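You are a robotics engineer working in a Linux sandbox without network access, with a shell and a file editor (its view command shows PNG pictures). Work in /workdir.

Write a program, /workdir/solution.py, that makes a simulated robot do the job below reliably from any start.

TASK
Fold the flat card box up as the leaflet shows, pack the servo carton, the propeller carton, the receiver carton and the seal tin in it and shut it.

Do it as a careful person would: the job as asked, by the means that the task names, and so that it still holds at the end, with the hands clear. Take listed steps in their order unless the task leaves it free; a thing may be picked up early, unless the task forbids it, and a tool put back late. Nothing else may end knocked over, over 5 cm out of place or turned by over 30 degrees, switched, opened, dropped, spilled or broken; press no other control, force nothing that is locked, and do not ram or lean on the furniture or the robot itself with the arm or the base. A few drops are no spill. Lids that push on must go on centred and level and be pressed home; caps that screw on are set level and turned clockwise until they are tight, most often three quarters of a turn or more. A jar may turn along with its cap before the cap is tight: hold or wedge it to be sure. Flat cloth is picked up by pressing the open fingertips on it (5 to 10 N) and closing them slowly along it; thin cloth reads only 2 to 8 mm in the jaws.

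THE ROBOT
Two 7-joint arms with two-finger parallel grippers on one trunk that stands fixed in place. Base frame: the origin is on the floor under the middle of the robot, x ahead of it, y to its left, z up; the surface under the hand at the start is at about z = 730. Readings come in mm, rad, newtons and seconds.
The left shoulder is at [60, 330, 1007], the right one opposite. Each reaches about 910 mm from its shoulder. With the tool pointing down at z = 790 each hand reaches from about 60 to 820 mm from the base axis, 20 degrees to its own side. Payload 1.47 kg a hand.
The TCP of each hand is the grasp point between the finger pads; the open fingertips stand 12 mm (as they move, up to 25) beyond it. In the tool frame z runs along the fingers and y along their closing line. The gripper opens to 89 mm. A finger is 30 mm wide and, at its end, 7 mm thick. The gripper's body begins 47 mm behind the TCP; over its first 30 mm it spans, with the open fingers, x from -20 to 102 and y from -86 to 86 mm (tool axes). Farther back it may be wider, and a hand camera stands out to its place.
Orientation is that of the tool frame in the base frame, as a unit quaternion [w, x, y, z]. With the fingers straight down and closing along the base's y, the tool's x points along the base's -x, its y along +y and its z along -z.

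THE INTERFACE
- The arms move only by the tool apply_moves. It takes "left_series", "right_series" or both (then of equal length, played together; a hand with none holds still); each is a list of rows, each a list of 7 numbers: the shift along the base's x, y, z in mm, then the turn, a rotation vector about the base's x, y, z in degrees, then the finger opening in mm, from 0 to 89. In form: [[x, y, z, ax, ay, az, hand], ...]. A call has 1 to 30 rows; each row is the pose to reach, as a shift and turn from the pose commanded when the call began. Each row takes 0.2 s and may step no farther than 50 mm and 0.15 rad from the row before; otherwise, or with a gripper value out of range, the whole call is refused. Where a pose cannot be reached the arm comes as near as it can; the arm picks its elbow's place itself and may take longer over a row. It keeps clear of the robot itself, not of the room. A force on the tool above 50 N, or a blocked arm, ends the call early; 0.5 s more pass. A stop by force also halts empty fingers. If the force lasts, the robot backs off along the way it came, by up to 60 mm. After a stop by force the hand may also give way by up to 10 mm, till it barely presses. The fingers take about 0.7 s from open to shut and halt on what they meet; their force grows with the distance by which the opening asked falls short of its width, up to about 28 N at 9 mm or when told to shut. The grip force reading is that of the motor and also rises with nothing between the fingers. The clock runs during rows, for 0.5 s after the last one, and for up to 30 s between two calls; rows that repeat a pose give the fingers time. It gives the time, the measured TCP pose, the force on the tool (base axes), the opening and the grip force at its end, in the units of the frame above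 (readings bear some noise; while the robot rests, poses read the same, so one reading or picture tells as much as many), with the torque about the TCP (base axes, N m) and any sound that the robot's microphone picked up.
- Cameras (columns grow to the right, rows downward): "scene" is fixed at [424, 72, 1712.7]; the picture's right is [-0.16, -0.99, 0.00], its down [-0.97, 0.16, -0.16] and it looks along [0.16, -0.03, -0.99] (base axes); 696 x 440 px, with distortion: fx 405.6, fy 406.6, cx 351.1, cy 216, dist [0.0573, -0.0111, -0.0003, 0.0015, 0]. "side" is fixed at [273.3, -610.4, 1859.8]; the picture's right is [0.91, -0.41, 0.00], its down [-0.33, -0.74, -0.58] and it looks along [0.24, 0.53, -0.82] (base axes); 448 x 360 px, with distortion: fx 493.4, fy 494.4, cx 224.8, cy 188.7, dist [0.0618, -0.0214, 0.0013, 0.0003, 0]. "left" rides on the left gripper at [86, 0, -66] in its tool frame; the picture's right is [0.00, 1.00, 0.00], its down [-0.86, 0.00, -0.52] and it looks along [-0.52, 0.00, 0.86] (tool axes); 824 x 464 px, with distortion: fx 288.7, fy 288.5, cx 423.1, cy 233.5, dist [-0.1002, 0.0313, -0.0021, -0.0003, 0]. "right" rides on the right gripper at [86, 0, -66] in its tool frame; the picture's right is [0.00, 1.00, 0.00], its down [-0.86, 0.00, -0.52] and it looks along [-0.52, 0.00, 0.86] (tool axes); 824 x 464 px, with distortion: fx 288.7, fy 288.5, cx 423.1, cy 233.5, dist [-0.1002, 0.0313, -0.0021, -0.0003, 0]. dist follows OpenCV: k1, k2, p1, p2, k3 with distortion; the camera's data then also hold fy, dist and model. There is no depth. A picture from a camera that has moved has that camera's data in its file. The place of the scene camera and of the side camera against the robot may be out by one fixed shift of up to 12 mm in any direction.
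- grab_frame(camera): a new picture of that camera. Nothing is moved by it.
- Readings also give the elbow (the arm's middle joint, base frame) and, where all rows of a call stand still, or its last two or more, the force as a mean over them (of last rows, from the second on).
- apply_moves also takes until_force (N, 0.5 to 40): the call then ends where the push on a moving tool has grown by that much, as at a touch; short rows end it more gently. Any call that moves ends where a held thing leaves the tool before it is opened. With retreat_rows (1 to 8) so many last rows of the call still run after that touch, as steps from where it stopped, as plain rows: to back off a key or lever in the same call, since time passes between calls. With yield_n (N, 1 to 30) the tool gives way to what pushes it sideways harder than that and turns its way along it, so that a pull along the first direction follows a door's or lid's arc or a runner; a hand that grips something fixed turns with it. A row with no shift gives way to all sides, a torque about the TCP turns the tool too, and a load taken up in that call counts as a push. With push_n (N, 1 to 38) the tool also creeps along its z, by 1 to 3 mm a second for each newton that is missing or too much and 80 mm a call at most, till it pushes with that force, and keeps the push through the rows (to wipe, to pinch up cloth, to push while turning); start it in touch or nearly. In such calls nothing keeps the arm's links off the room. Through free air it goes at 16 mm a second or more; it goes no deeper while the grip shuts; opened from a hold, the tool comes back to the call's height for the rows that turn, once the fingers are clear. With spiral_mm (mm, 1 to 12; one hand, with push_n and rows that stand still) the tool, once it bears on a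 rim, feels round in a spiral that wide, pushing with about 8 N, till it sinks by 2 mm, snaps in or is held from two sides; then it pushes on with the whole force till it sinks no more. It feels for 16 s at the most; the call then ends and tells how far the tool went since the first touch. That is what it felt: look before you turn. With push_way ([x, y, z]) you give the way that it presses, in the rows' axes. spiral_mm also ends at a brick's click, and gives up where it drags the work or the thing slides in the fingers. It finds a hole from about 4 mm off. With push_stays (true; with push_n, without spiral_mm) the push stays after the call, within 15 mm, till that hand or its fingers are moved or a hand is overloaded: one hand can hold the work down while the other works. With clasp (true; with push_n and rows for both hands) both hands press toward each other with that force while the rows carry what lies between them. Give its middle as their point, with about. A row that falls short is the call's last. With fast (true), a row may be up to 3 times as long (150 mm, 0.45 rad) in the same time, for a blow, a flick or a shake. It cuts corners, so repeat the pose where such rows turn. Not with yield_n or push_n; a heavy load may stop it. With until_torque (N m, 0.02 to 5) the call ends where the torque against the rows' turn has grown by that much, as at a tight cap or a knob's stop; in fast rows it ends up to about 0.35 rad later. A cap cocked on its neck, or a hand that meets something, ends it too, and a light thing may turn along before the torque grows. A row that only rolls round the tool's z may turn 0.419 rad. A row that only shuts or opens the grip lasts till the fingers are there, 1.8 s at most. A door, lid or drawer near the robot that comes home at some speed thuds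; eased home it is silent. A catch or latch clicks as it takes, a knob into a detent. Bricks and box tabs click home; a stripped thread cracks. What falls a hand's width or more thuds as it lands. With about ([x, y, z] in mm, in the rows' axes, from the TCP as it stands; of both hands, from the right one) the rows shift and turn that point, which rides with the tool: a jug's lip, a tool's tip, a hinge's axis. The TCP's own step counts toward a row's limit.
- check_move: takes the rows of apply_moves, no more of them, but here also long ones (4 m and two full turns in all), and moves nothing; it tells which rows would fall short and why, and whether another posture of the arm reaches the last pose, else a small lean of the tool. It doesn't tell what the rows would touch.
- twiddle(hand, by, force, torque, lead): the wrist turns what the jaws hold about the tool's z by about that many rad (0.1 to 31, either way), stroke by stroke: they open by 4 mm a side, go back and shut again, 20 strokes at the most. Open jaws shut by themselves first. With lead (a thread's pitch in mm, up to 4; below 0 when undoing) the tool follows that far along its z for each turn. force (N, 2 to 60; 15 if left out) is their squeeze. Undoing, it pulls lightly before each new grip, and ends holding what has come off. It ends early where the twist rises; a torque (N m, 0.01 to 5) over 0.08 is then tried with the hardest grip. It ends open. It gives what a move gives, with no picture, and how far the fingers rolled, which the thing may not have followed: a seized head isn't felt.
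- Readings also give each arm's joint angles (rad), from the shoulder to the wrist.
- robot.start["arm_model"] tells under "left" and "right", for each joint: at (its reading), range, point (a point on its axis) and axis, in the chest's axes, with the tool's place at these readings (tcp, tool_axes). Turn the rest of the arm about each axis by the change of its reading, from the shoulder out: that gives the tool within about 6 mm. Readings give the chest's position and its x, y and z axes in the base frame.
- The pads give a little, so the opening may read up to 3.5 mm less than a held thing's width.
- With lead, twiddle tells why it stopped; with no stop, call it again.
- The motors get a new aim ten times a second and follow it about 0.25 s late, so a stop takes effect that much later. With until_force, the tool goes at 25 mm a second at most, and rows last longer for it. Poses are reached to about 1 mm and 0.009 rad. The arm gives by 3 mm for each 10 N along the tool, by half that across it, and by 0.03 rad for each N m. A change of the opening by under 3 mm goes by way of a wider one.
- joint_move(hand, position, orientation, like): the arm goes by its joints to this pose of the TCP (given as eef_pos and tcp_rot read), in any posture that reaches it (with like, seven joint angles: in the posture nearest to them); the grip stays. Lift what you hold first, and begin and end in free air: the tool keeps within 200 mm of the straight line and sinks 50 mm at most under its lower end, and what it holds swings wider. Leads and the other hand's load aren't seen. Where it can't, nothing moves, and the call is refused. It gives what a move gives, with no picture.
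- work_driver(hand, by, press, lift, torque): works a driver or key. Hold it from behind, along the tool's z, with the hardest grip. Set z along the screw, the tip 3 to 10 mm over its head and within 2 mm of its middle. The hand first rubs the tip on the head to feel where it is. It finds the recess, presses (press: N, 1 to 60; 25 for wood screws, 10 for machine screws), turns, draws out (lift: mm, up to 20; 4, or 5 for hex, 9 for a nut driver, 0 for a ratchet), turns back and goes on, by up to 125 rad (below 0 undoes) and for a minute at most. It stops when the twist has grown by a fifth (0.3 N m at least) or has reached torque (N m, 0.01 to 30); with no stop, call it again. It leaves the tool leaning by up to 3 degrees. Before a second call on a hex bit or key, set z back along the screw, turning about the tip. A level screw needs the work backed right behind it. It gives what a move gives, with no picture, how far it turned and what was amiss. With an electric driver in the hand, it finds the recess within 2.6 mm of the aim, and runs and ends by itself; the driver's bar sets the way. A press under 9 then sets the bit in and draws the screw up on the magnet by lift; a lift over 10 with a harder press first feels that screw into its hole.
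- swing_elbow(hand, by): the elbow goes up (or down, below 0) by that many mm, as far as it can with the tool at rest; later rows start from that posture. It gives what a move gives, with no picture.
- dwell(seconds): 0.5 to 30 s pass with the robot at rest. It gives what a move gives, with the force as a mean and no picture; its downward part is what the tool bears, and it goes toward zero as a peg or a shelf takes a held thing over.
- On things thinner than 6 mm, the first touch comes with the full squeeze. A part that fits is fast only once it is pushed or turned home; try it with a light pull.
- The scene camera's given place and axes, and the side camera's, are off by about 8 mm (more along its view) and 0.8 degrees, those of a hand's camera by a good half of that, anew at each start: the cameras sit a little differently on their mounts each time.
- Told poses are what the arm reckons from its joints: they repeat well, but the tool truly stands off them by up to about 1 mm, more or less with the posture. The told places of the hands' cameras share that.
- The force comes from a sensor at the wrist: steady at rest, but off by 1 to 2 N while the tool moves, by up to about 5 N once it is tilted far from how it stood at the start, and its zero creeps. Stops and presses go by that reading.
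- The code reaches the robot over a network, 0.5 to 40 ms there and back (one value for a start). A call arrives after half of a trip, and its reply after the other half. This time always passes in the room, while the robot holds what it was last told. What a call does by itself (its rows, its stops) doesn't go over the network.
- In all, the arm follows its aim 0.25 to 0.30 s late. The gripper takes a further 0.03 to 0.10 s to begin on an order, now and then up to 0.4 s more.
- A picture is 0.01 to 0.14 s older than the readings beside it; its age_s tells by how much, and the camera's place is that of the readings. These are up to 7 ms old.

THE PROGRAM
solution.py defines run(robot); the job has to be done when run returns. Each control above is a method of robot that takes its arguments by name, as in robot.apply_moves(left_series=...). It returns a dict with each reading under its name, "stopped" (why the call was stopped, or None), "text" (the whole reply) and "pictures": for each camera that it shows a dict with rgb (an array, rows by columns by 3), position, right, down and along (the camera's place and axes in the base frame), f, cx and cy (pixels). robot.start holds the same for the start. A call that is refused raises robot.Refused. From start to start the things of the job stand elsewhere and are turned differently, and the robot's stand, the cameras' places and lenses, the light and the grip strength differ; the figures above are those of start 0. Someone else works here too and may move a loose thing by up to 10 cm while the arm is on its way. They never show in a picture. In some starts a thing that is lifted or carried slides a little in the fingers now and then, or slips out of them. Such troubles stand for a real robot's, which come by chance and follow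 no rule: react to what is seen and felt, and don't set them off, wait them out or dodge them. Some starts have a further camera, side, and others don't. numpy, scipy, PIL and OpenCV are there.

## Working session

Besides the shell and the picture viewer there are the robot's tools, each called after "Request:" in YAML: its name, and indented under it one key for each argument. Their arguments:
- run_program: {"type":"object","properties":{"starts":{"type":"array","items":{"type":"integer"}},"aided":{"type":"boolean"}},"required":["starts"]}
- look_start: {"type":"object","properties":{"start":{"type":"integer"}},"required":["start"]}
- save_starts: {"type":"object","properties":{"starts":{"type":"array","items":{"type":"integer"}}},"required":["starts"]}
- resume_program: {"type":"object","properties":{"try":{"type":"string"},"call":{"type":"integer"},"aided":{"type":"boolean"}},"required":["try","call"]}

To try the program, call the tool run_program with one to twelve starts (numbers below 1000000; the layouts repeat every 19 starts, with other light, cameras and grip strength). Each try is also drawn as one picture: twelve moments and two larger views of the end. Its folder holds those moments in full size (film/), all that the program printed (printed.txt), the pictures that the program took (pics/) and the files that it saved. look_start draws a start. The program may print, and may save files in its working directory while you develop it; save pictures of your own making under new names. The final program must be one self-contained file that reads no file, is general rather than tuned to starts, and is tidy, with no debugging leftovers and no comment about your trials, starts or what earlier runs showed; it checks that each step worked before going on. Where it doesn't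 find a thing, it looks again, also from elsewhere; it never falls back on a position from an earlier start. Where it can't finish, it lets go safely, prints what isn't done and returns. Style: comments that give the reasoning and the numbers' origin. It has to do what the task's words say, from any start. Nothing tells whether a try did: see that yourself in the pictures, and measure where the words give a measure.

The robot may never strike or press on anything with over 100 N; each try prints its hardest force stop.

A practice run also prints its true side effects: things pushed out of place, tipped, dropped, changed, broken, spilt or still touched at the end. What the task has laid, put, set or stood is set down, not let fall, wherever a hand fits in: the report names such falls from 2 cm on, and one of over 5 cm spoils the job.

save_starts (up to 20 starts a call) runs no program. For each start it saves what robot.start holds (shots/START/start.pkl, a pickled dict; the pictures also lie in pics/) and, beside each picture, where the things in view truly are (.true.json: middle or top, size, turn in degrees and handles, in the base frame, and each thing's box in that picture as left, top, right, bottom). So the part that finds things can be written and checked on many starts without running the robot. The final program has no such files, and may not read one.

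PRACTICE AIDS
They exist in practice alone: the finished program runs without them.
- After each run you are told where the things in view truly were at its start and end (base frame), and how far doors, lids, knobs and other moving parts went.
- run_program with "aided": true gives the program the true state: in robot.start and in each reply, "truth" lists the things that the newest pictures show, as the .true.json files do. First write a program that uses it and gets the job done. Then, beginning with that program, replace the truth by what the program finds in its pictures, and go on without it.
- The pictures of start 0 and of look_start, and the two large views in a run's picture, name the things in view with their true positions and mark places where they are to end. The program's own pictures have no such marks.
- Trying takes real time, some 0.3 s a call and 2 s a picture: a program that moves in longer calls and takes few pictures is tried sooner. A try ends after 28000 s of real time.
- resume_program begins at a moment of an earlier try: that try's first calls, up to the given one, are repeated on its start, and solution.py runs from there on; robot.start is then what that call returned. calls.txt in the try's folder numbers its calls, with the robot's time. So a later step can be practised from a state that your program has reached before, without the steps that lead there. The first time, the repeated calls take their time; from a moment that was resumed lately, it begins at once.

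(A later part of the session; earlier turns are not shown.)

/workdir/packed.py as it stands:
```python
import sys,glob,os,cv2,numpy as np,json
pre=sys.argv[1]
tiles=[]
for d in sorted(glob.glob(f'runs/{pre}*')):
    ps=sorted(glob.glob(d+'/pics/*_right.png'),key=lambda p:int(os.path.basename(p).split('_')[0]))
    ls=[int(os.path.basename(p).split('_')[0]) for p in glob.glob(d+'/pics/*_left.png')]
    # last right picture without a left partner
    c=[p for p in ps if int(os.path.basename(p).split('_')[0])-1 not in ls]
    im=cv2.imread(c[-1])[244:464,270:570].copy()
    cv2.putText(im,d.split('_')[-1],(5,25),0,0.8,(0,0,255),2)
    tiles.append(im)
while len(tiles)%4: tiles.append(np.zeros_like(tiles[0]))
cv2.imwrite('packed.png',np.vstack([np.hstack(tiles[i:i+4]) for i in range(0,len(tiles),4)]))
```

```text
truly, parts that move: flat card box left front ear turns from 90 (shut) to 0 (open) degrees: -0 at the start, -31.4 to 149.2 on the way, 89.6 at the end; flat card box front wall turns from 90 (shut) to 0 (open) degrees: -0 at the start, -0 to 90.6 on the way, 89.4 at the end; flat card box wall top turns from 90 (shut) to 0 (open) degrees: -0 at the start, -0 to 98.5 on the way, 84.5 at the end; flat card box left side turns from 90 (shut) to 0 (open) degrees: 0 at the start, 0 to 147.4 on the way, 89.3 at the end; flat card box inner wall turns from 90 (shut) to 0 (open) degrees: -0 at the start, -0 to 109.6 on the way, 94.6 at the end; flat card box right front ear turns from 90 (shut) to 0 (open) degrees: -0 at the start, -27.9 to 151.8 on the way, 89.6 at the end; flat card box left back ear turns from 90 (shut) to 0 (open) degrees: 0 at the start, -31.4 to 152 on the way, 89.4 at the end; flat card box right side turns from 90 (shut) to 0 (open) degrees: 0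 at the start, 0 to 146.6 on the way, 89.7 at the end
The box is folded, packed and shut.

start 76008: the program ran to its end; ended at 930 s after 404 calls; force stops 0; side effects: none; picture: runs/056_start76008/film.png
truly, at the start (base frame, mm): flat card box middle [403.0, 139.0, 731.0], turned -106.0 degrees; servo carton middle [345.0, -114.0, 740.0], turned 51.0 degrees; flat card box inside top [405.0, 139.0, 733.0], turned -106.0 degrees; propeller carton middle [428.0, -146.0, 739.0], turned -88.0 degrees; receiver carton middle [274.0, -25.0, 739.0], turned -179.0 degrees; seal tin middle [585.0, -116.0, 739.0], turned 179.0 degrees; flat card box back wall middle [500.0, 111.0, 731.0], turned to -0.0 degrees (shut 90.0, open 0.0); flat card box left back ear middle [530.0, 215.0, 731.0], turned to 0.0 degrees (shut 90.0, open 0.0); flat card box left side middle [434.0, 243.0, 731.0], turned to 0.0 degrees (shut 90.0, open 0.0); flat card box right back ear middle [469.0, 8.0, 731.0], turned to 0.0 degrees (shut 90.0, open 0.0); flat card box lid middle [592.0, 84.0, 731.0], turned to 0.0 degrees (shut 90.0, open 0.0); flat card box left lid wing middle [622.0, 177.0, 731.0], turned to 0.0 degrees (shut 90.0, open 0.0); flat card box front wall middle [307.0, 168.0, 731.0], turned to -0.0 degrees (shut 90.0, open 0.0); flat card box left front ear middle [335.0, 272.0, 731.0], turned to -0.0 degrees (shut 90.0, open 0.0); flat card box right side middle [373.0, 36.0, 731.0], turned to 0.0 degrees (shut 90.0, open 0.0); flat card box right lid wing middle [567.0, -11.0, 731.0], turned to 0.0 degrees (shut 90.0, open 0.0)
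truly, at the end (base frame, mm): flat card box middle [425.0, 109.0, 731.0], turned -90.0 degrees; servo carton middle [398.0, 78.0, 743.0], turned 0.0 degrees; flat card box inside top [427.0, 109.0, 733.0], turned -90.0 degrees; propeller carton middle [457.0, 144.0, 742.0], turned -90.0 degrees; receiver carton middle [398.0, 142.0, 742.0], turned 180.0 degrees; flat card box right lid wing middle [430.0, 30.0, 761.0], turned to 91.5 degrees (shut 90.0, open 0.0); flat card box left lid wing middle [429.0, 188.0, 761.0], turned to 92.5 degrees (shut 90.0, open 0.0); flat card box right side middle [426.0, 25.0, 756.0], turned to 89.8 degrees (shut 90.0, open 0.0); flat card box left side middle [425.0, 194.0, 756.0], turned to 89.6 degrees (shut 90.0, open 0.0); flat card box right back ear middle [499.0, 53.0, 756.0], turned to 89.7 degrees (shut 90.0, open 0.0); flat card box left back ear middle [499.0, 167.0, 756.0], turned to 89.5 degrees (shut 90.0, open 0.0); flat card box lid middle [432.0, 109.0, 779.0], turned to 92.8 degrees (shut 90.0, open 0.0); flat card box right front ear middle [352.0, 54.0, 756.0], turned to 89.6 degrees (shut 90.0, open 0.0); flat card box left front ear middle [352.0, 164.0, 756.0], turned to 89.6 degrees (shut 90.0, open 0.0); flat card box wall top middle [352.0, 109.0, 780.0], turned to 85.7 degrees (shut 90.0, open 0.0); blue test plug middle [437.0, 367.0, 736.0], turned 90.0 degrees
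truly, parts that move: flat card box back wall turns from 90 (shut) to 0 (open) degrees: -0 at the start, -0.2 to 90.5 on the way, 87.4 at the end; flat card box left back ear turns from 90 (shut) to 0 (open) degrees: 0 at the start, -33.5 to 152.8 on the way, 89.5 at the end; flat card box left side turns from 90 (shut) to 0 (open) degrees: 0 at the start, 0 to 147.9 on the way, 89.6 at the end; flat card box right back ear turns from 90 (shut) to 0 (open) degrees: 0 at the start, -28.3 to 156.5 on the way, 89.7 at the end; flat card box lid turns from 90 (shut) to 0 (open) degrees: 0 at the start, -0.5 to 92.8 on the way, 92.8 at the end; flat card box left lid wing turns from 90 (shut) to 0 (open) degrees: 0 at the start, 0 to 154.5 on the way, 92.5 at the end; flat card box front wall turns from 90 (shut) to 0 (open) degrees: -0 at the start, -0 to 90.6 on the way, 89.4 at the end; flat card box left front ear turns from 90 (shut) to 0 (open) degrees: -0 at the start, -33.5 to 148 on the way, 89.6 at the end
The box is folded, packed and shut.

start 31416: the program ran to its end; ended at 920 s after 391 calls; force stops 0; side effects: none; picture: runs/056_start31416/film.png
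truly, at the start (base frame, mm): flat card box middle [506.0, 57.0, 731.0], turned -116.0 degrees; servo carton middle [453.0, -274.0, 740.0], turned 111.0 degrees; flat card box inside top [507.0, 57.0, 733.0], turned -116.0 degrees; propeller carton middle [515.0, -193.0, 739.0], turned 39.0 degrees; receiver carton middle [349.0, -206.0, 739.0], turned -68.0 degrees; seal tin middle [704.0, -228.0, 739.0], turned -36.0 degrees; flat card box left side middle [553.0, 155.0, 731.0], turned to 0.0 degrees (shut 90.0, open 0.0); flat card box front wall middle [415.0, 101.0, 731.0], turned to -0.0 degrees (shut 90.0, open 0.0); flat card box left front ear middle [461.0, 199.0, 731.0], turned to -0.0 degrees (shut 90.0, open 0.0); flat card box wall top middle [390.0, 113.0, 731.0], turned to -0.0 degrees (shut 90.0, open 0.0); flat card box back wall middle [596.0, 13.0, 731.0], turned to -0.0 degrees (shut 90.0, open 0.0); flat card box inner wall middle [366.0, 125.0, 731.0], turned to 0.0 degrees (shut 90.0, open 0.0); flat card box left back ear middle [643.0, 111.0, 731.0], turned to 0.0 degrees (shut 90.0, open 0.0); flat card box right side middle [458.0, -40.0, 731.0], turned to 0.0 degrees (shut 90.0, open 0.0); club t-shirt middle [566.0, -534.0, 732.0], its own corners (two of the hem, then the upper outer ends) [[321.0, -389.0, 732.0], [350.0, -721.0, 732.0], [703.0, -776.0, 733.0], [659.0, -273.0, 733.0]], the middle of its top edge [768.0, -517.0, 732.0], 100% lying open; flat card box right front ear middle [366.0, 5.0, 731.0], turned to -0.0 degrees (shut 90.0, open 0.0)
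truly, at the end (base frame, mm): flat card box middle [424.0, 58.0, 731.0], turned -90.0 degrees; servo carton middle [399.0, 27.0, 743.0], turned -179.0 degrees; flat card box inside top [426.0, 58.0, 733.0], turned -90.0 degrees; propeller carton middle [456.0, 93.0, 742.0], turned 1.0 degrees; receiver carton middle [397.0, 90.0, 742.0], turned -179.0 degrees; seal tin middle [457.0, 23.0, 742.0], turned -49.0 degrees; flat card box right lid wing middle [429.0, -21.0, 760.0], turned to 91.5 degrees (shut 90.0, open 0.0); flat card box left lid wing middle [428.0, 137.0, 760.0], turned to 92.8 degrees (shut 90.0, open 0.0); flat card box right side middle [424.0, -26.0, 756.0], turned to 89.7 degrees (shut 90.0, open 0.0); flat card box left side middle [424.0, 142.0, 756.0], turned to 89.8 degrees (shut 90.0, open 0.0); flat card box right back ear middle [498.0, 1.0, 756.0], turned to 89.4 degrees (shut 90.0, open 0.0); flat card box left back ear middle [497.0, 115.0, 756.0], turned to 89.4 degrees (shut 90.0, open 0.0); flat card box lid middle [431.0, 58.0, 779.0], turned to 93.3 degrees (shut 90.0, open 0.0); flat card box right front ear middle [351.0, 3.0, 756.0], turned to 89.6 degrees (shut 90.0, open 0.0); blue test plug middle [487.0, 267.0, 736.0], turned 90.0 degrees; flat card box left front ear middle [351.0, 113.0, 756.0], turned to 89.6 degrees (shut 90.0, open 0.0)
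truly, parts that move: flat card box left side turns from 90 (shut) to 0 (open) degrees: 0 at the start, 0 to 148.2 on the way, 89.8 at the end; flat card box front wall turns from 90 (shut) to 0 (open) degrees: -0 at the start, -0 to 90.6 on the way, 89.4 at the end; flat card box left front ear turns from 90 (shut) to 0 (open) degrees: -0 at the start, -34.9 to 151.2 on the way, 89.6 at the end; flat card box wall top turns from 90 (shut) to 0 (open) degrees: -0 at the start, -0 to 97.7 on the way, 86.6 at the end; flat card box back wall turns from 90 (shut) to 0 (open) degrees: -0 at the start, -0.2 to 90.5 on the way, 87.4 at the end; flat card box inner wall turns from 90 (shut) to 0 (open) degrees: 0 at the start, 0 to 109.3 on the way, 92.6 at the end; flat card box left back ear turns from 90 (shut) to 0 (open) degrees: 0 at the start, -34.8 to 152.5 on the way, 89.4 at the end; flat card box right side turns from 90 (shut) to 0 (open) degrees: 0 at the start, 0 to 146.5 on the way, 89.7 at the end
The box is folded, packed and shut.

start 77777: the program ran to its end; ended at 918 s after 393 calls; force stops 0; side effects: none; picture: runs/056_start77777/film.png
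truly, at the start (base frame, mm): flat card box middle [430.0, 57.0, 731.0], turned -62.0 degrees; servo carton middle [368.0, -238.0, 740.0], turned -158.0 degrees; flat card box inside top [431.0, 58.0, 733.0], turned -62.0 degrees; propeller carton middle [278.0, -164.0, 739.0], turned 144.0 degrees; receiver carton middle [562.0, -173.0, 739.0], turned -66.0 degrees; seal tin middle [468.0, -282.0, 739.0], turned 50.0 degrees; flat card box back wall middle [519.0, 105.0, 731.0], turned to 0.0 degrees (shut 90.0, open 0.0); flat card box left side middle [379.0, 152.0, 731.0], turned to -0.0 degrees (shut 90.0, open 0.0); flat card box left back ear middle [467.0, 200.0, 731.0], turned to 0.0 degrees (shut 90.0, open 0.0); flat card box front wall middle [341.0, 9.0, 731.0], turned to -0.0 degrees (shut 90.0, open 0.0); flat card box right side middle [481.0, -38.0, 731.0], turned to 0.0 degrees (shut 90.0, open 0.0); flat card box lid middle [603.0, 150.0, 731.0], turned to 0.0 degrees (shut 90.0, open 0.0); flat card box right back ear middle [569.0, 9.0, 731.0], turned to 0.0 degrees (shut 90.0, open 0.0); flat card box left front ear middle [289.0, 104.0, 731.0], turned to -0.0 degrees (shut 90.0, open 0.0); flat card box left lid wing middle [559.0, 237.0, 731.0], turned to 0.0 degrees (shut 90.0, open 0.0); flat card box wall top middle [317.0, -4.0, 731.0], turned to 0.0 degrees (shut 90.0, open 0.0)
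truly, at the end (base frame, mm): flat card box middle [421.0, 56.0, 731.0], turned -90.0 degrees; servo carton middle [393.0, 89.0, 743.0], turned 179.0 degrees; flat card box inside top [423.0, 56.0, 733.0], turned -90.0 degrees; propeller carton middle [452.0, 91.0, 742.0], turned 90.0 degrees; receiver carton middle [392.0, 25.0, 742.0], turned 0.0 degrees; seal tin middle [451.0, 22.0, 742.0], turned 39.0 degrees; flat card box right lid wing middle [425.0, -22.0, 761.0], turned to 92.7 degrees (shut 90.0, open 0.0); flat card box left lid wing middle [425.0, 135.0, 761.0], turned to 93.1 degrees (shut 90.0, open 0.0); flat card box right side middle [421.0, -28.0, 756.0], turned to 89.9 degrees (shut 90.0, open 0.0); flat card box left side middle [421.0, 141.0, 756.0], turned to 89.4 degrees (shut 90.0, open 0.0); flat card box left back ear middle [495.0, 113.0, 756.0], turned to 89.4 degrees (shut 90.0, open 0.0); flat card box right back ear middle [494.0, -1.0, 756.0], turned to 89.4 degrees (shut 90.0, open 0.0); flat card box lid middle [428.0, 56.0, 779.0], turned to 92.8 degrees (shut 90.0, open 0.0); flat card box right front ear middle [347.0, 2.0, 756.0], turned to 89.6 degrees (shut 90.0, open 0.0); flat card box left front ear middle [348.0, 112.0, 756.0], turned to 89.6 degrees (shut 90.0, open 0.0); flat card box wall top middle [347.0, 57.0, 780.0], turned to 85.1 degrees (shut 90.0, open 0.0)
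truly, parts that move: flat card box back wall turns from 90 (shut) to 0 (open) degrees: 0 at the start, -0.4 to 90.5 on the way, 87.4 at the end; flat card box left side turns from 90 (shut) to 0 (open) degrees: -0 at the start, -0 to 148.3 on the way, 89.4 at the end; flat card box left back ear turns from 90 (shut) to 0 (open) degrees: 0 at the start, -35.3 to 154.9 on the way, 89.4 at the end; flat card box front wall turns from 90 (shut) to 0 (open) degrees: -0 at the start, -0 to 90.6 on the way, 89.4 at the end; flat card box right side turns from 90 (shut) to 0 (open) degrees: 0 at the start, 0 to 146.6 on the way, 89.9 at the end; flat card box lid turns from 90 (shut) to 0 (open) degrees: 0 at the start, -0.4 to 92.8 on the way, 92.8 at the end; flat card box right back ear turns from 90 (shut) to 0 (open) degrees: 0 at the start, -27.9 to 154.7 on the way, 89.4 at the end; flat card box left front ear turns from 90 (shut) to 0 (open) degrees: -0 at the start, -35.4 to 148.3 on the way, 89.6 at the end
The box is folded, packed and shut.

start 190011: the program ran to its end; ended at 946 s after 411 calls; force stops 0; side effects: none; picture: runs/056_start190011/film.png
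truly, at the start (base frame, mm): flat card box middle [343.0, 236.0, 731.0], turned -90.0 degrees; servo carton middle [265.0, 47.0, 740.0], turned -35.0 degrees; flat card box inside top [345.0, 236.0, 733.0], turned -90.0 degrees; propeller carton middle [432.0, -2.0, 739.0], turned 174.0 degrees; receiver carton middle [538.0, 17.0, 739.0], turned 46.0 degrees; seal tin middle [624.0, 4.0, 739.0], turned -127.0 degrees; club t-shirt middle [516.0, -334.0, 732.0], its own corners (two of the hem, then the upper outer ends) [[271.0, -189.0, 732.0], [300.0, -521.0, 732.0], [653.0, -576.0, 733.0], [609.0, -73.0, 733.0]], the middle of its top edge [718.0, -317.0, 732.0], 100% lying open; flat card box back wall middle [444.0, 237.0, 731.0], turned to -0.0 degrees (shut 90.0, open 0.0); flat card box left side middle [343.0, 345.0, 731.0], turned to 0.0 degrees (shut 90.0, open 0.0); flat card box left back ear middle [443.0, 345.0, 731.0], turned to 0.0 degrees (shut 90.0, open 0.0); flat card box front wall middle [242.0, 236.0, 731.0], turned to -0.0 degrees (shut 90.0, open 0.0); flat card box right side middle [343.0, 128.0, 731.0], turned to 0.0 degrees (shut 90.0, open 0.0); flat card box right back ear middle [444.0, 129.0, 731.0], turned to 0.0 degrees (shut 90.0, open 0.0); flat card box left front ear middle [240.0, 344.0, 731.0], turned to -0.0 degrees (shut 90.0, open 0.0); flat card box lid middle [539.0, 237.0, 731.0], turned to -0.0 degrees (shut 90.0, open 0.0); flat card box wall top middle [215.0, 236.0, 731.0], turned to -0.0 degrees (shut 90.0, open 0.0)
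truly, at the end (base frame, mm): flat card box middle [424.0, 109.0, 731.0], turned -90.0 degrees; servo carton middle [396.0, 77.0, 743.0], turned -180.0 degrees; flat card box inside top [426.0, 109.0, 733.0], turned -90.0 degrees; propeller carton middle [455.0, 143.0, 742.0], turned -91.0 degrees; receiver carton middle [397.0, 140.0, 742.0], turned 0.0 degrees; seal tin middle [455.0, 73.0, 742.0], turned -156.0 degrees; flat card box left lid wing middle [428.0, 188.0, 761.0], turned to 92.4 degrees (shut 90.0, open 0.0); flat card box right lid wing middle [428.0, 30.0, 761.0], turned to 91.2 degrees (shut 90.0, open 0.0); flat card box left side middle [424.0, 193.0, 756.0], turned to 89.6 degrees (shut 90.0, open 0.0); flat card box right side middle [423.0, 25.0, 756.0], turned to 90.4 degrees (shut 90.0, open 0.0); flat card box left back ear middle [498.0, 166.0, 756.0], turned to 89.4 degrees (shut 90.0, open 0.0); flat card box right back ear middle [497.0, 52.0, 755.0], turned to 89.5 degrees (shut 90.0, open 0.0); flat card box lid middle [431.0, 109.0, 779.0], turned to 92.8 degrees (shut 90.0, open 0.0); flat card box left front ear middle [351.0, 164.0, 756.0], turned to 89.6 degrees (shut 90.0, open 0.0); flat card box right front ear middle [350.0, 55.0, 755.0], turned to 89.6 degrees (shut 90.0, open 0.0); flat card box wall top middle [350.0, 110.0, 780.0], turned to 85.4 degrees (shut 90.0, open 0.0)
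truly, parts that move: flat card box back wall turns from 90 (shut) to 0 (open) degrees: -0 at the start, -0.4 to 90.5 on the way, 87.4 at the end; flat card box left side turns from 90 (shut) to 0 (open) degrees: 0 at the start, 0 to 148.9 on the way, 89.6 at the end; flat card box left back ear turns from 90 (shut) to 0 (open) degrees: 0 at the start, -38 to 150.5 on the way, 89.4 at the end; flat card box front wall turns from 90 (shut) to 0 (open) degrees: -0 at the start, -0 to 90.6 on the way, 89.4 at the end; flat card box right side turns from 90 (shut) to 0 (open) degrees: 0 at the start, 0 to 146.7 on the way, 90.4 at the end; flat card box right back ear turns from 90 (shut) to 0 (open) degrees: 0 at the start, -27.9 to 153.5 on the way, 89.5 at the end; flat card box left front ear turns from 90 (shut) to 0 (open) degrees: -0 at the start, -38 to 149.6 on the way, 89.6 at the end; flat card box lid turns from 90 (shut) to 0 (open) degrees: -0 at the start, -0.7 to 92.8 on the way, 92.8 at the end
The box is folded, packed and shut.

start 380012: the program ran to its end; ended at 931 s after 404 calls; force stops 0; side effects: none; picture: runs/056_start380012/film.png
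truly, at the start (base frame, mm): flat card box middle [389.0, 165.0, 731.0], turned -98.0 degrees; servo carton middle [286.0, -154.0, 740.0], turned -1.0 degrees; flat card box inside top [391.0, 165.0, 733.0], turned -98.0 degrees; propeller carton middle [384.0, -30.0, 739.0], turned 79.0 degrees; receiver carton middle [414.0, -125.0, 739.0], turned -109.0 degrees; seal tin middle [565.0, -91.0, 739.0], turned -49.0 degrees; flat card box left back ear middle [504.0, 258.0, 731.0], turned to 0.0 degrees (shut 90.0, open 0.0); flat card box left side middle [404.0, 272.0, 731.0], turned to 0.0 degrees (shut 90.0, open 0.0); flat card box back wall middle [489.0, 151.0, 731.0], turned to -0.0 degrees (shut 90.0, open 0.0); blue test plug middle [437.0, 367.0, 736.0], turned 90.0 degrees; flat card box left lid wing middle [600.0, 234.0, 731.0], turned to 0.0 degrees (shut 90.0, open 0.0); flat card box lid middle [584.0, 137.0, 731.0], turned to 0.0 degrees (shut 90.0, open 0.0); blue test plug middle [437.0, 413.0, 736.0], turned 90.0 degrees; flat card box left front ear middle [303.0, 286.0, 731.0], turned to -0.0 degrees (shut 90.0, open 0.0); flat card box front wall middle [289.0, 179.0, 731.0], turned to -0.0 degrees (shut 90.0, open 0.0); flat card box right back ear middle [473.0, 44.0, 731.0], turned to 0.0 degrees (shut 90.0, open 0.0)
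truly, at the end (base frame, mm): flat card box middle [425.0, 109.0, 731.0], turned -90.0 degrees; servo carton middle [399.0, 77.0, 743.0], turned 1.0 degrees; flat card box inside top [427.0, 109.0, 733.0], turned -90.0 degrees; propeller carton middle [456.0, 145.0, 742.0], turned 0.0 degrees; receiver carton middle [399.0, 141.0, 742.0], turned -180.0 degrees; seal tin middle [458.0, 75.0, 742.0], turned -79.0 degrees; flat card box right lid wing middle [429.0, 30.0, 760.0], turned to 91.2 degrees (shut 90.0, open 0.0); flat card box left lid wing middle [429.0, 188.0, 760.0], turned to 92.6 degrees (shut 90.0, open 0.0); flat card box right side middle [425.0, 25.0, 756.0], turned to 89.6 degrees (shut 90.0, open 0.0); flat card box left side middle [425.0, 194.0, 756.0], turned to 89.8 degrees (shut 90.0, open 0.0); flat card box left back ear middle [498.0, 167.0, 756.0], turned to 89.4 degrees (shut 90.0, open 0.0); flat card box right back ear middle [498.0, 53.0, 756.0], turned to 89.4 degrees (shut 90.0, open 0.0); flat card box lid middle [432.0, 109.0, 779.0], turned to 93.2 degrees (shut 90.0, open 0.0); flat card box right front ear middle [352.0, 54.0, 756.0], turned to 89.6 degrees (shut 90.0, open 0.0); flat card box left front ear middle [351.0, 164.0, 756.0], turned to 89.6 degrees (shut 90.0, open 0.0); flat card box wall top middle [351.0, 109.0, 780.0], turned to 85.9 degrees (shut 90.0, open 0.0)
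truly, parts that move: flat card box left back ear turns from 90 (shut) to 0 (open) degrees: 0 at the start, -36.1 to 150.4 on the way, 89.4 at the end; flat card box left side turns from 90 (shut) to 0 (open) degrees: 0 at the start, 0 to 148.5 on the way, 89.8 at the end; flat card box back wall turns from 90 (shut) to 0 (open) degrees: -0 at the start, -0.1 to 90.5 on the way, 87.4 at the end; flat card box left lid wing turns from 90 (shut) to 0 (open) degrees: 0 at the start, 0 to 154.9 on the way, 92.6 at the end; flat card box lid turns from 90 (shut) to 0 (open) degrees: 0 at the start, -0.6 to 93.2 on the way, 93.2 at the end; flat card box left front ear turns from 90 (shut) to 0 (open) degrees: -0 at the start, -36.1 to 148.5 on the way, 89.6 at the end; flat card box front wall turns from 90 (shut) to 0 (open) degrees: -0 at the start, -0 to 90.5 on the way, 89.4 at the end; flat card box right back ear turns from 90 (shut) to 0 (open) degrees: 0 at the start, -27.9 to 152.5 on the way, 89.4 at the end
The box is folded, packed and shut.

start 314159: the program ran to its end; ended at 954 s after 406 calls; force stops 0; side effects: none; picture: runs/056_start314159/film.png
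truly, at the start (base frame, mm): flat card box middle [354.0, 197.0, 731.0], turned -96.0 degrees; servo carton middle [310.0, -108.0, 740.0], turned -161.0 degrees; flat card box inside top [356.0, 197.0, 733.0], turned -96.0 degrees; propeller carton middle [560.0, -27.0, 739.0], turned 33.0 degrees; receiver carton middle [434.0, -79.0, 739.0], turned -29.0 degrees; seal tin middle [649.0, 51.0, 739.0], turned -96.0 degrees; club t-shirt middle [516.0, -384.0, 732.0], its own corners (two of the hem, then the upper outer ends) [[271.0, -239.0, 732.0], [300.0, -570.0, 732.0], [653.0, -626.0, 733.0], [609.0, -123.0, 733.0]], the middle of its top edge [718.0, -367.0, 732.0], 100% lying open; flat card box left side middle [366.0, 304.0, 731.0], turned to 0.0 degrees (shut 90.0, open 0.0); flat card box back wall middle [454.0, 186.0, 731.0], turned to -0.0 degrees (shut 90.0, open 0.0); flat card box left back ear middle [466.0, 293.0, 731.0], turned to 0.0 degrees (shut 90.0, open 0.0); flat card box right lid wing middle [542.0, 78.0, 731.0], turned to 0.0 degrees (shut 90.0, open 0.0); flat card box front wall middle [254.0, 208.0, 731.0], turned to -0.0 degrees (shut 90.0, open 0.0); flat card box right back ear middle [442.0, 79.0, 731.0], turned to 0.0 degrees (shut 90.0, open 0.0); flat card box left front ear middle [264.0, 316.0, 731.0], turned to -0.0 degrees (shut 90.0, open 0.0); flat card box right side middle [342.0, 89.0, 731.0], turned to 0.0 degrees (shut 90.0, open 0.0); flat card box lid middle [549.0, 175.0, 731.0], turned to -0.0 degrees (shut 90.0, open 0.0)
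truly, at the end (base frame, mm): flat card box middle [425.0, 109.0, 731.0], turned -90.0 degrees; servo carton middle [398.0, 77.0, 743.0], turned -179.0 degrees; flat card box inside top [427.0, 109.0, 733.0], turned -90.0 degrees; propeller carton middle [456.0, 145.0, 742.0], turned 0.0 degrees; receiver carton middle [399.0, 142.0, 742.0], turned 1.0 degrees; seal tin middle [456.0, 75.0, 742.0], turned -148.0 degrees; flat card box right lid wing middle [430.0, 30.0, 760.0], turned to 92.5 degrees (shut 90.0, open 0.0); flat card box right side middle [425.0, 24.0, 756.0], turned to 89.7 degrees (shut 90.0, open 0.0); flat card box left lid wing middle [429.0, 187.0, 760.0], turned to 92.9 degrees (shut 90.0, open 0.0); flat card box left side middle [425.0, 193.0, 756.0], turned to 89.4 degrees (shut 90.0, open 0.0); flat card box right back ear middle [499.0, 52.0, 756.0], turned to 89.4 degrees (shut 90.0, open 0.0); flat card box lid middle [432.0, 109.0, 778.0], turned to 93.4 degrees (shut 90.0, open 0.0); flat card box right front ear middle [352.0, 53.0, 756.0], turned to 89.6 degrees (shut 90.0, open 0.0); flat card box left back ear middle [498.0, 166.0, 756.0], turned to 89.4 degrees (shut 90.0, open 0.0); flat card box left front ear middle [351.0, 163.0, 756.0], turned to 89.6 degrees (shut 90.0, open 0.0); flat card box wall top middle [351.0, 108.0, 780.0], turned to 85.7 degrees (shut 90.0, open 0.0)
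truly, parts that move: flat card box left side turns from 90 (shut) to 0 (open) degrees: 0 at the start, 0 to 148.2 on the way, 89.4 at the end; flat card box back wall turns from 90 (shut) to 0 (open) degrees: -0 at the start, -0.1 to 90.5 on the way, 87.4 at the end; flat card box left back ear turns from 90 (shut) to 0 (open) degrees: 0 at the start, -35.1 to 151.4 on the way, 89.4 at the end; flat card box right lid wing turns from 90 (shut) to 0 (open) degrees: 0 at the start, 0 to 154.8 on the way, 92.5 at the end; flat card box front wall turns from 90 (shut) to 0 (open) degrees: -0 at the start, -0 to 90.5 on the way, 89.4 at the end; flat card box right back ear turns from 90 (shut) to 0 (open) degrees: 0 at the start, -27.9 to 151.2 on the way, 89.4 at the end; flat card box left front ear turns from 90 (shut) to 0 (open) degrees: -0 at the start, -35.2 to 150 on the way, 89.6 at the end; flat card box right side turns from 90 (shut) to 0 (open) degrees: 0 at the start, 0 to 146.4 on the way, 89.7 at the end
The box is folded, packed and shut.

start 123457: the program ran to its end; ended at 937 s after 402 calls; force stops 0; side effects: none; picture: runs/056_start123457/film.png
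truly, at the start (base frame, mm): flat card box middle [382.0, 152.0, 731.0], turned -98.0 degrees; servo carton middle [316.0, -38.0, 740.0], turned 87.0 degrees; flat card box inside top [384.0, 152.0, 733.0], turned -98.0 degrees; propeller carton middle [428.0, -104.0, 739.0], turned -6.0 degrees; receiver carton middle [512.0, -73.0, 739.0], turned 86.0 degrees; seal tin middle [714.0, -107.0, 739.0], turned 144.0 degrees; flat card box right side middle [367.0, 45.0, 731.0], turned to 0.0 degrees (shut 90.0, open 0.0); flat card box front wall middle [283.0, 167.0, 731.0], turned to -0.0 degrees (shut 90.0, open 0.0); flat card box right back ear middle [466.0, 31.0, 731.0], turned to 0.0 degrees (shut 90.0, open 0.0); flat card box back wall middle [482.0, 137.0, 731.0], turned to -0.0 degrees (shut 90.0, open 0.0); flat card box wall top middle [256.0, 171.0, 731.0], turned to -0.0 degrees (shut 90.0, open 0.0); flat card box right front ear middle [265.0, 60.0, 731.0], turned to -0.0 degrees (shut 90.0, open 0.0); flat card box left side middle [398.0, 259.0, 731.0], turned to 0.0 degrees (shut 90.0, open 0.0); club t-shirt middle [566.0, -384.0, 732.0], its own corners (two of the hem, then the upper outer ends) [[321.0, -239.0, 732.0], [350.0, -570.0, 732.0], [703.0, -626.0, 733.0], [659.0, -123.0, 733.0]], the middle of its top edge [768.0, -366.0, 732.0], 100% lying open; flat card box inner wall middle [229.0, 175.0, 731.0], turned to -0.0 degrees (shut 90.0, open 0.0); flat card box right lid wing middle [565.0, 26.0, 731.0], turned to 0.0 degrees (shut 90.0, open 0.0)
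truly, at the end (base frame, mm): flat card box middle [426.0, 111.0, 731.0], turned -90.0 degrees; servo carton middle [399.0, 142.0, 743.0], turned 0.0 degrees; flat card box inside top [427.0, 111.0, 733.0], turned -90.0 degrees; propeller carton middle [458.0, 145.0, 742.0], turned 0.0 degrees; receiver carton middle [400.0, 78.0, 742.0], turned 0.0 degrees; seal tin middle [458.0, 76.0, 742.0], turned 131.0 degrees; flat card box left lid wing middle [429.0, 189.0, 761.0], turned to 93.4 degrees (shut 90.0, open 0.0); flat card box right lid wing middle [430.0, 32.0, 761.0], turned to 91.1 degrees (shut 90.0, open 0.0); flat card box left side middle [425.0, 195.0, 756.0], turned to 89.7 degrees (shut 90.0, open 0.0); flat card box right side middle [426.0, 27.0, 756.0], turned to 89.4 degrees (shut 90.0, open 0.0); flat card box left back ear middle [499.0, 169.0, 756.0], turned to 89.4 degrees (shut 90.0, open 0.0); flat card box right back ear middle [499.0, 54.0, 756.0], turned to 89.4 degrees (shut 90.0, open 0.0); flat card box lid middle [433.0, 111.0, 779.0], turned to 93.1 degrees (shut 90.0, open 0.0); flat card box right front ear middle [353.0, 55.0, 756.0], turned to 89.6 degrees (shut 90.0, open 0.0); flat card box left front ear middle [352.0, 165.0, 756.0], turned to 89.6 degrees (shut 90.0, open 0.0); flat card box wall top middle [352.0, 110.0, 780.0], turned to 86.0 degrees (shut 90.0, open 0.0)
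truly, parts that move: flat card box right side turns from 90 (shut) to 0 (open) degrees: 0 at the start, 0 to 146.7 on the way, 89.4 at the end; flat card box front wall turns from 90 (shut) to 0 (open) degrees: -0 at the start, -0 to 90.6 on the way, 89.4 at the end; flat card box right back ear turns from 90 (shut) to 0 (open) degrees: 0 at the start, -27.9 to 152 on the way, 89.4 at the end; flat card box back wall turns from 90 (shut) to 0 (open) degrees: -0 at the start, -0.2 to 90.5 on the way, 87.4 at the end; flat card box wall top turns from 90 (shut) to 0 (open) degrees: -0 at the start, -0 to 97.7 on the way, 86 at the end; flat card box right front ear turns from 90 (shut) to 0 (open) degrees: -0 at the start, -27.9 to 152.4 on the way, 89.6 at the end; flat card box left side turns from 90 (shut) to 0 (open) degrees: 0 at the start, 0 to 147.7 on the way, 89.7 at the end; flat card box inner wall turns from 90 (shut) to 0 (open) degrees: -0 at the start, -0 to 108.3 on the way, 93.1 at the end
The box is folded, packed and shut.

start 480013: the program ran to its end; ended at 944 s after 416 calls; force stops 0; side effects: none; picture: runs/056_start480013/film.png
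truly, at the start (base frame, mm): flat card box middle [471.0, 90.0, 731.0], turned -81.0 degrees; servo carton middle [400.0, -110.0, 740.0], turned 85.0 degrees; flat card box inside top [472.0, 91.0, 733.0], turned -81.0 degrees; propeller carton middle [596.0, -180.0, 739.0], turned -98.0 degrees; receiver carton middle [654.0, -53.0, 739.0], turned 15.0 degrees; seal tin middle [537.0, -94.0, 739.0], turned 98.0 degrees; flat card box left side middle [454.0, 197.0, 731.0], turned to 0.0 degrees (shut 90.0, open 0.0); flat card box front wall middle [371.0, 75.0, 731.0], turned to -0.0 degrees (shut 90.0, open 0.0); flat card box left front ear middle [353.0, 181.0, 731.0], turned to -0.0 degrees (shut 90.0, open 0.0); flat card box wall top middle [344.0, 71.0, 731.0], turned to -0.0 degrees (shut 90.0, open 0.0); flat card box back wall middle [570.0, 106.0, 731.0], turned to -0.0 degrees (shut 90.0, open 0.0); flat card box left back ear middle [553.0, 212.0, 731.0], turned to 0.0 degrees (shut 90.0, open 0.0); flat card box inner wall middle [317.0, 66.0, 731.0], turned to 0.0 degrees (shut 90.0, open 0.0); flat card box right side middle [487.0, -17.0, 731.0], turned to 0.0 degrees (shut 90.0, open 0.0); flat card box right front ear middle [386.0, -32.0, 731.0], turned to -0.0 degrees (shut 90.0, open 0.0); blue test plug middle [487.0, 317.0, 736.0], turned 90.0 degrees
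truly, at the end (base frame, mm): flat card box middle [425.0, 91.0, 731.0], turned -90.0 degrees; servo carton middle [397.0, 125.0, 743.0], turned -1.0 degrees; flat card box inside top [426.0, 91.0, 733.0], turned -90.0 degrees; propeller carton middle [457.0, 58.0, 742.0], turned -91.0 degrees; receiver carton middle [397.0, 60.0, 742.0], turned -1.0 degrees; seal tin middle [456.0, 127.0, 742.0], turned 43.0 degrees; flat card box right lid wing middle [429.0, 12.0, 760.0], turned to 91.4 degrees (shut 90.0, open 0.0); flat card box left lid wing middle [429.0, 169.0, 760.0], turned to 93.3 degrees (shut 90.0, open 0.0); flat card box right side middle [424.0, 7.0, 756.0], turned to 90.0 degrees (shut 90.0, open 0.0); flat card box left side middle [425.0, 175.0, 756.0], turned to 89.4 degrees (shut 90.0, open 0.0); flat card box right back ear middle [498.0, 34.0, 755.0], turned to 89.4 degrees (shut 90.0, open 0.0); flat card box lid middle [432.0, 91.0, 779.0], turned to 93.2 degrees (shut 90.0, open 0.0); flat card box right front ear middle [351.0, 36.0, 756.0], turned to 89.6 degrees (shut 90.0, open 0.0); flat card box left back ear middle [498.0, 148.0, 756.0], turned to 89.4 degrees (shut 90.0, open 0.0); flat card box left front ear middle [351.0, 146.0, 756.0], turned to 89.6 degrees (shut 90.0, open 0.0); blue test plug middle [487.0, 317.0, 736.0], turned 90.0 degrees
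truly, parts that move: flat card box left side turns from 90 (shut) to 0 (open) degrees: 0 at the start, 0 to 147.6 on the way, 89.4 at the end; flat card box front wall turns from 90 (shut) to 0 (open) degrees: -0 at the start, -0 to 90.6 on the way, 89.4 at the end; flat card box left front ear turns from 90 (shut) to 0 (open) degrees: -0 at the start, -32.4 to 151.9 on the way, 89.6 at the end; flat card box wall top turns from 90 (shut) to 0 (open) degrees: -0 at the start, -0 to 97.8 on the way, 85.4 at the end; flat card box back wall turns from 90 (shut) to 0 (open) degrees: -0 at the start, -0.1 to 90.5 on the way, 87.4 at the end; flat card box left back ear turns from 90 (shut) to 0 (open) degrees: 0 at the start, -32.4 to 154.5 on the way, 89.4 at the end; flat card box inner wall turns from 90 (shut) to 0 (open) degrees: 0 at the start, 0 to 109.2 on the way, 93.7 at the end; flat card box right side turns from 90 (shut) to 0 (open) degrees: 0 at the start, 0 to 147.2 on the way, 90 at the end
The box is folded, packed and shut.

start 654321: the program ran to its end; ended at 922 s after 398 calls; force stops 0; side effects: none; picture: runs/056_start654321/film.png
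truly, at the start (base frame, mm): flat card box middle [362.0, 238.0, 731.0], turned -86.0 degrees; servo carton middle [274.0, -17.0, 740.0], turned 115.0 degrees; flat card box inside top [364.0, 238.0, 733.0], turned -86.0 degrees; propeller carton middle [397.0, 0.0, 739.0], turned 10.0 degrees; receiver carton middle [648.0, 21.0, 739.0], turned -3.0 degrees; seal tin middle [518.0, -8.0, 739.0], turned -132.0 degrees; flat card box left back ear middle [455.0, 352.0, 731.0], turned to 0.0 degrees (shut 90.0, open 0.0); flat card box left lid wing middle [555.0, 349.0, 731.0], turned to 0.0 degrees (shut 90.0, open 0.0); flat card box back wall middle [463.0, 245.0, 731.0], turned to -0.0 degrees (shut 90.0, open 0.0); blue test plug middle [437.0, 467.0, 736.0], turned 90.0 degrees; flat card box left side middle [355.0, 346.0, 731.0], turned to 0.0 degrees (shut 90.0, open 0.0); flat card box lid middle [558.0, 251.0, 731.0], turned to -0.0 degrees (shut 90.0, open 0.0); blue test plug middle [437.0, 513.0, 736.0], turned 90.0 degrees; blue test lead middle [342.0, 490.0, 733.0]; flat card box lid flap middle [649.0, 257.0, 731.0], turned to 0.0 degrees (shut 90.0, open 0.0); flat card box right back ear middle [469.0, 137.0, 731.0], turned to 0.0 degrees (shut 90.0, open 0.0)
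truly, at the end (base frame, mm): flat card box middle [423.0, 109.0, 731.0], turned -90.0 degrees; servo carton middle [395.0, 143.0, 743.0], turned 0.0 degrees; flat card box inside top [425.0, 109.0, 733.0], turned -90.0 degrees; propeller carton middle [454.0, 145.0, 742.0], turned 0.0 degrees; receiver carton middle [394.0, 78.0, 742.0], turned 0.0 degrees; seal tin middle [453.0, 75.0, 742.0], turned -172.0 degrees; flat card box right lid wing middle [427.0, 30.0, 760.0], turned to 91.9 degrees (shut 90.0, open 0.0); flat card box left lid wing middle [428.0, 188.0, 760.0], turned to 93.5 degrees (shut 90.0, open 0.0); flat card box right side middle [423.0, 25.0, 756.0], turned to 90.0 degrees (shut 90.0, open 0.0); flat card box left side middle [424.0, 193.0, 756.0], turned to 89.4 degrees (shut 90.0, open 0.0); flat card box right back ear middle [497.0, 52.0, 755.0], turned to 89.4 degrees (shut 90.0, open 0.0); flat card box left back ear middle [497.0, 166.0, 756.0], turned to 89.4 degrees (shut 90.0, open 0.0); flat card box lid middle [430.0, 109.0, 778.0], turned to 93.4 degrees (shut 90.0, open 0.0); flat card box right front ear middle [350.0, 55.0, 756.0], turned to 89.6 degrees (shut 90.0, open 0.0); flat card box left front ear middle [350.0, 164.0, 756.0], turned to 89.6 degrees (shut 90.0, open 0.0); flat card box wall top middle [350.0, 109.0, 780.0], turned to 87.4 degrees (shut 90.0, open 0.0)
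truly, parts that move: flat card box left back ear turns from 90 (shut) to 0 (open) degrees: 0 at the start, -32.4 to 152.8 on the way, 89.4 at the end; flat card box left lid wing turns from 90 (shut) to 0 (open) degrees: 0 at the start, 0 to 156.2 on the way, 93.5 at the end; flat card box back wall turns from 90 (shut) to 0 (open) degrees: -0 at the start, -0.2 to 90.5 on the way, 87.4 at the end; flat card box left side turns from 90 (shut) to 0 (open) degrees: 0 at the start, 0 to 147.7 on the way, 89.4 at the end; flat card box lid turns from 90 (shut) to 0 (open) degrees: -0 at the start, -0.6 to 93.4 on the way, 93.4 at the end; flat card box lid flap turns from 90 (shut) to 0 (open) degrees: 0 at the start, 0 to 122.4 on the way, 86.3 at the end; flat card box right back ear turns from 90 (shut) to 0 (open) degrees: 0 at the start, -29.6 to 153.8 on the way, 89.4 at the end; flat card box left front ear turns from 90 (shut) to 0 (open) degrees: -0 at the start, -32.5 to 149.8 on the way, 89.6 at the end
The box is folded, packed and shut.
```

```bash
cd /workdir && python3 packed.py 056_ && cmp solution.py runs/056_start654321/solution.py && echo "solution.py is the file that ran"
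```

```text
solution.py is the file that ran
```

View /workdir/packed.png

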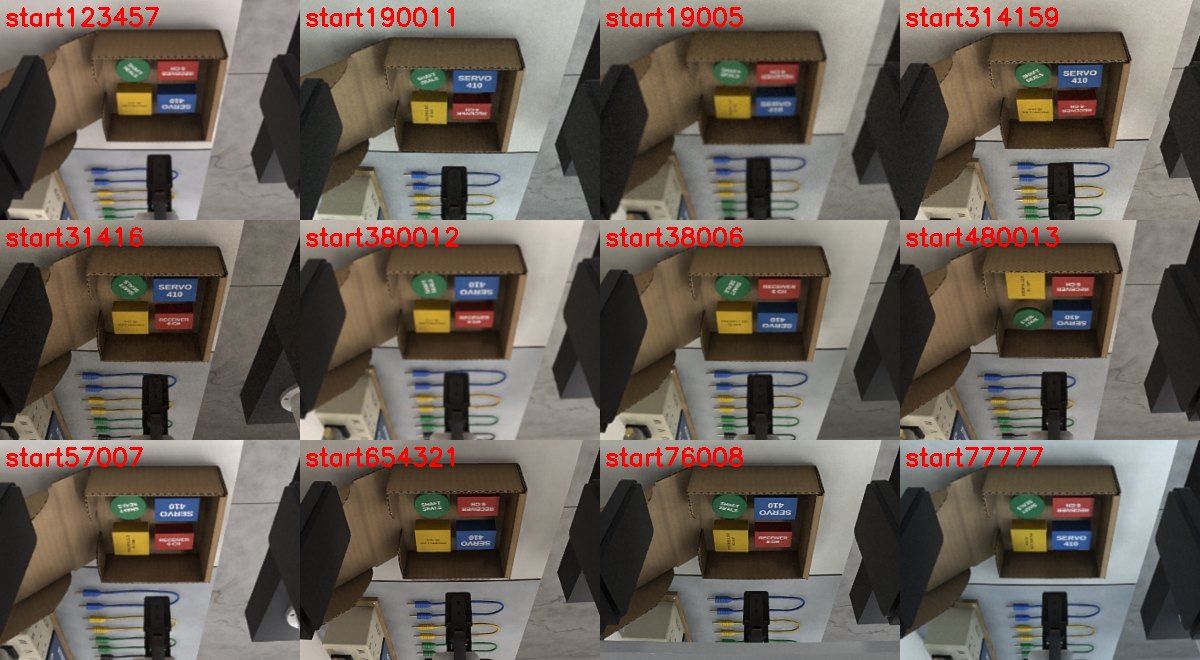

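View /workdir/runs/056_start76008/film.png

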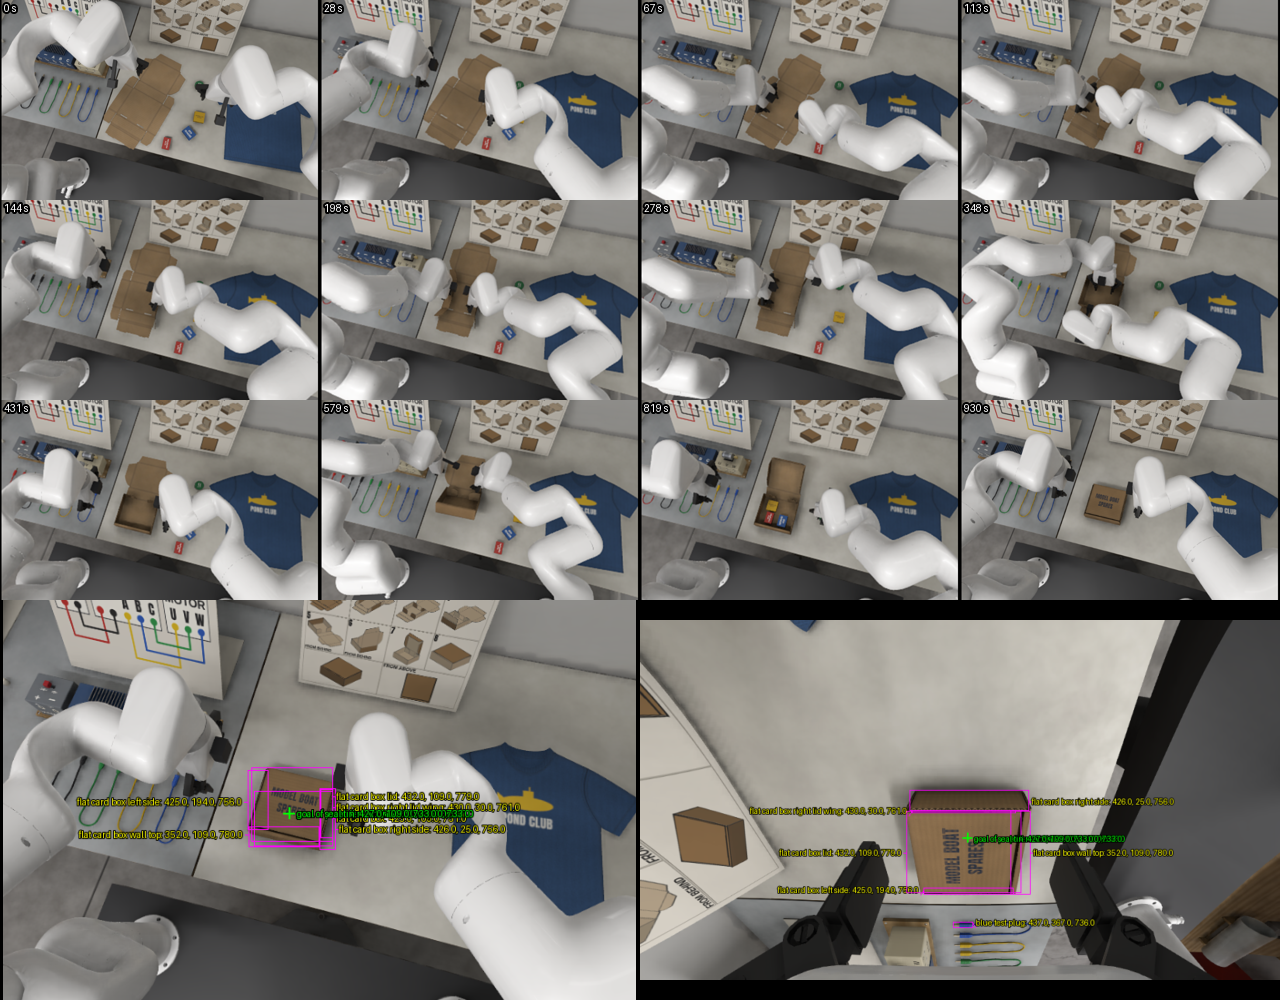

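```bash
cd /workdir && for p in 048 050 051 054 055 056; do echo "== $p: $(ls -d runs/${p}_start* | wc -l) tries"; grep -H "Trying again\|Stopped" runs/${p}_start*/printed.txt | sed 's#runs/##; s#/printed.txt##' | cut -c1-130; done
```

```text
== 048: 12 tries
048_start46:Trying again: the box has moved
048_start54:Trying again: the fingers came down on something at the receiver carton
048_start56:Trying again: stopped in row 11 (right hand): the held thing left the tool; the commanded pose is now the measured one
== 050: 12 tries
050_start60:Trying again: stopped in row 7 (right hand): the held thing left the tool; the commanded pose is now the measured one
050_start64:Trying again: the fingers did not shut on the seal tin
050_start66:Trying again: stopped in row 13 (right hand): the held thing left the tool; the commanded pose is now the measured one
== 051: 12 tries
051_start404:Stopped: the lid is not shut. Not done: shutting the lid
051_start505:Trying again: the receiver carton slipped out
051_start65:Trying again: stopped in row 7 (right hand): the held thing left the tool; the commanded pose is now the measured one
051_start67:Trying again: stopped in row 13 (right hand): the held thing left the tool; the commanded pose is now the measured one
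051_start74:Trying again: the fingers did not shut on the servo carton
051_start75:Trying again: the box has moved
== 054: 12 tries
054_start76:Trying again: stopped in row 16 (right hand): the held thing left the tool; the commanded pose is now the measured one
054_start87:Trying again: stopped in row 13 (right hand): the held thing left the tool; the commanded pose is now the measured one
== 055: 12 tries
055_start88:Trying again: stopped in row 10 (right hand): the held thing left the tool; the commanded pose is now the measured one
055_start88:Trying again: stopped in row 14 (right hand): the held thing left the tool; the commanded pose is now the measured one
055_start91:Trying again: the fingers did not shut on the servo carton
055_start94:Trying again: the fingers did not shut on the seal tin
== 056: 12 tries
```

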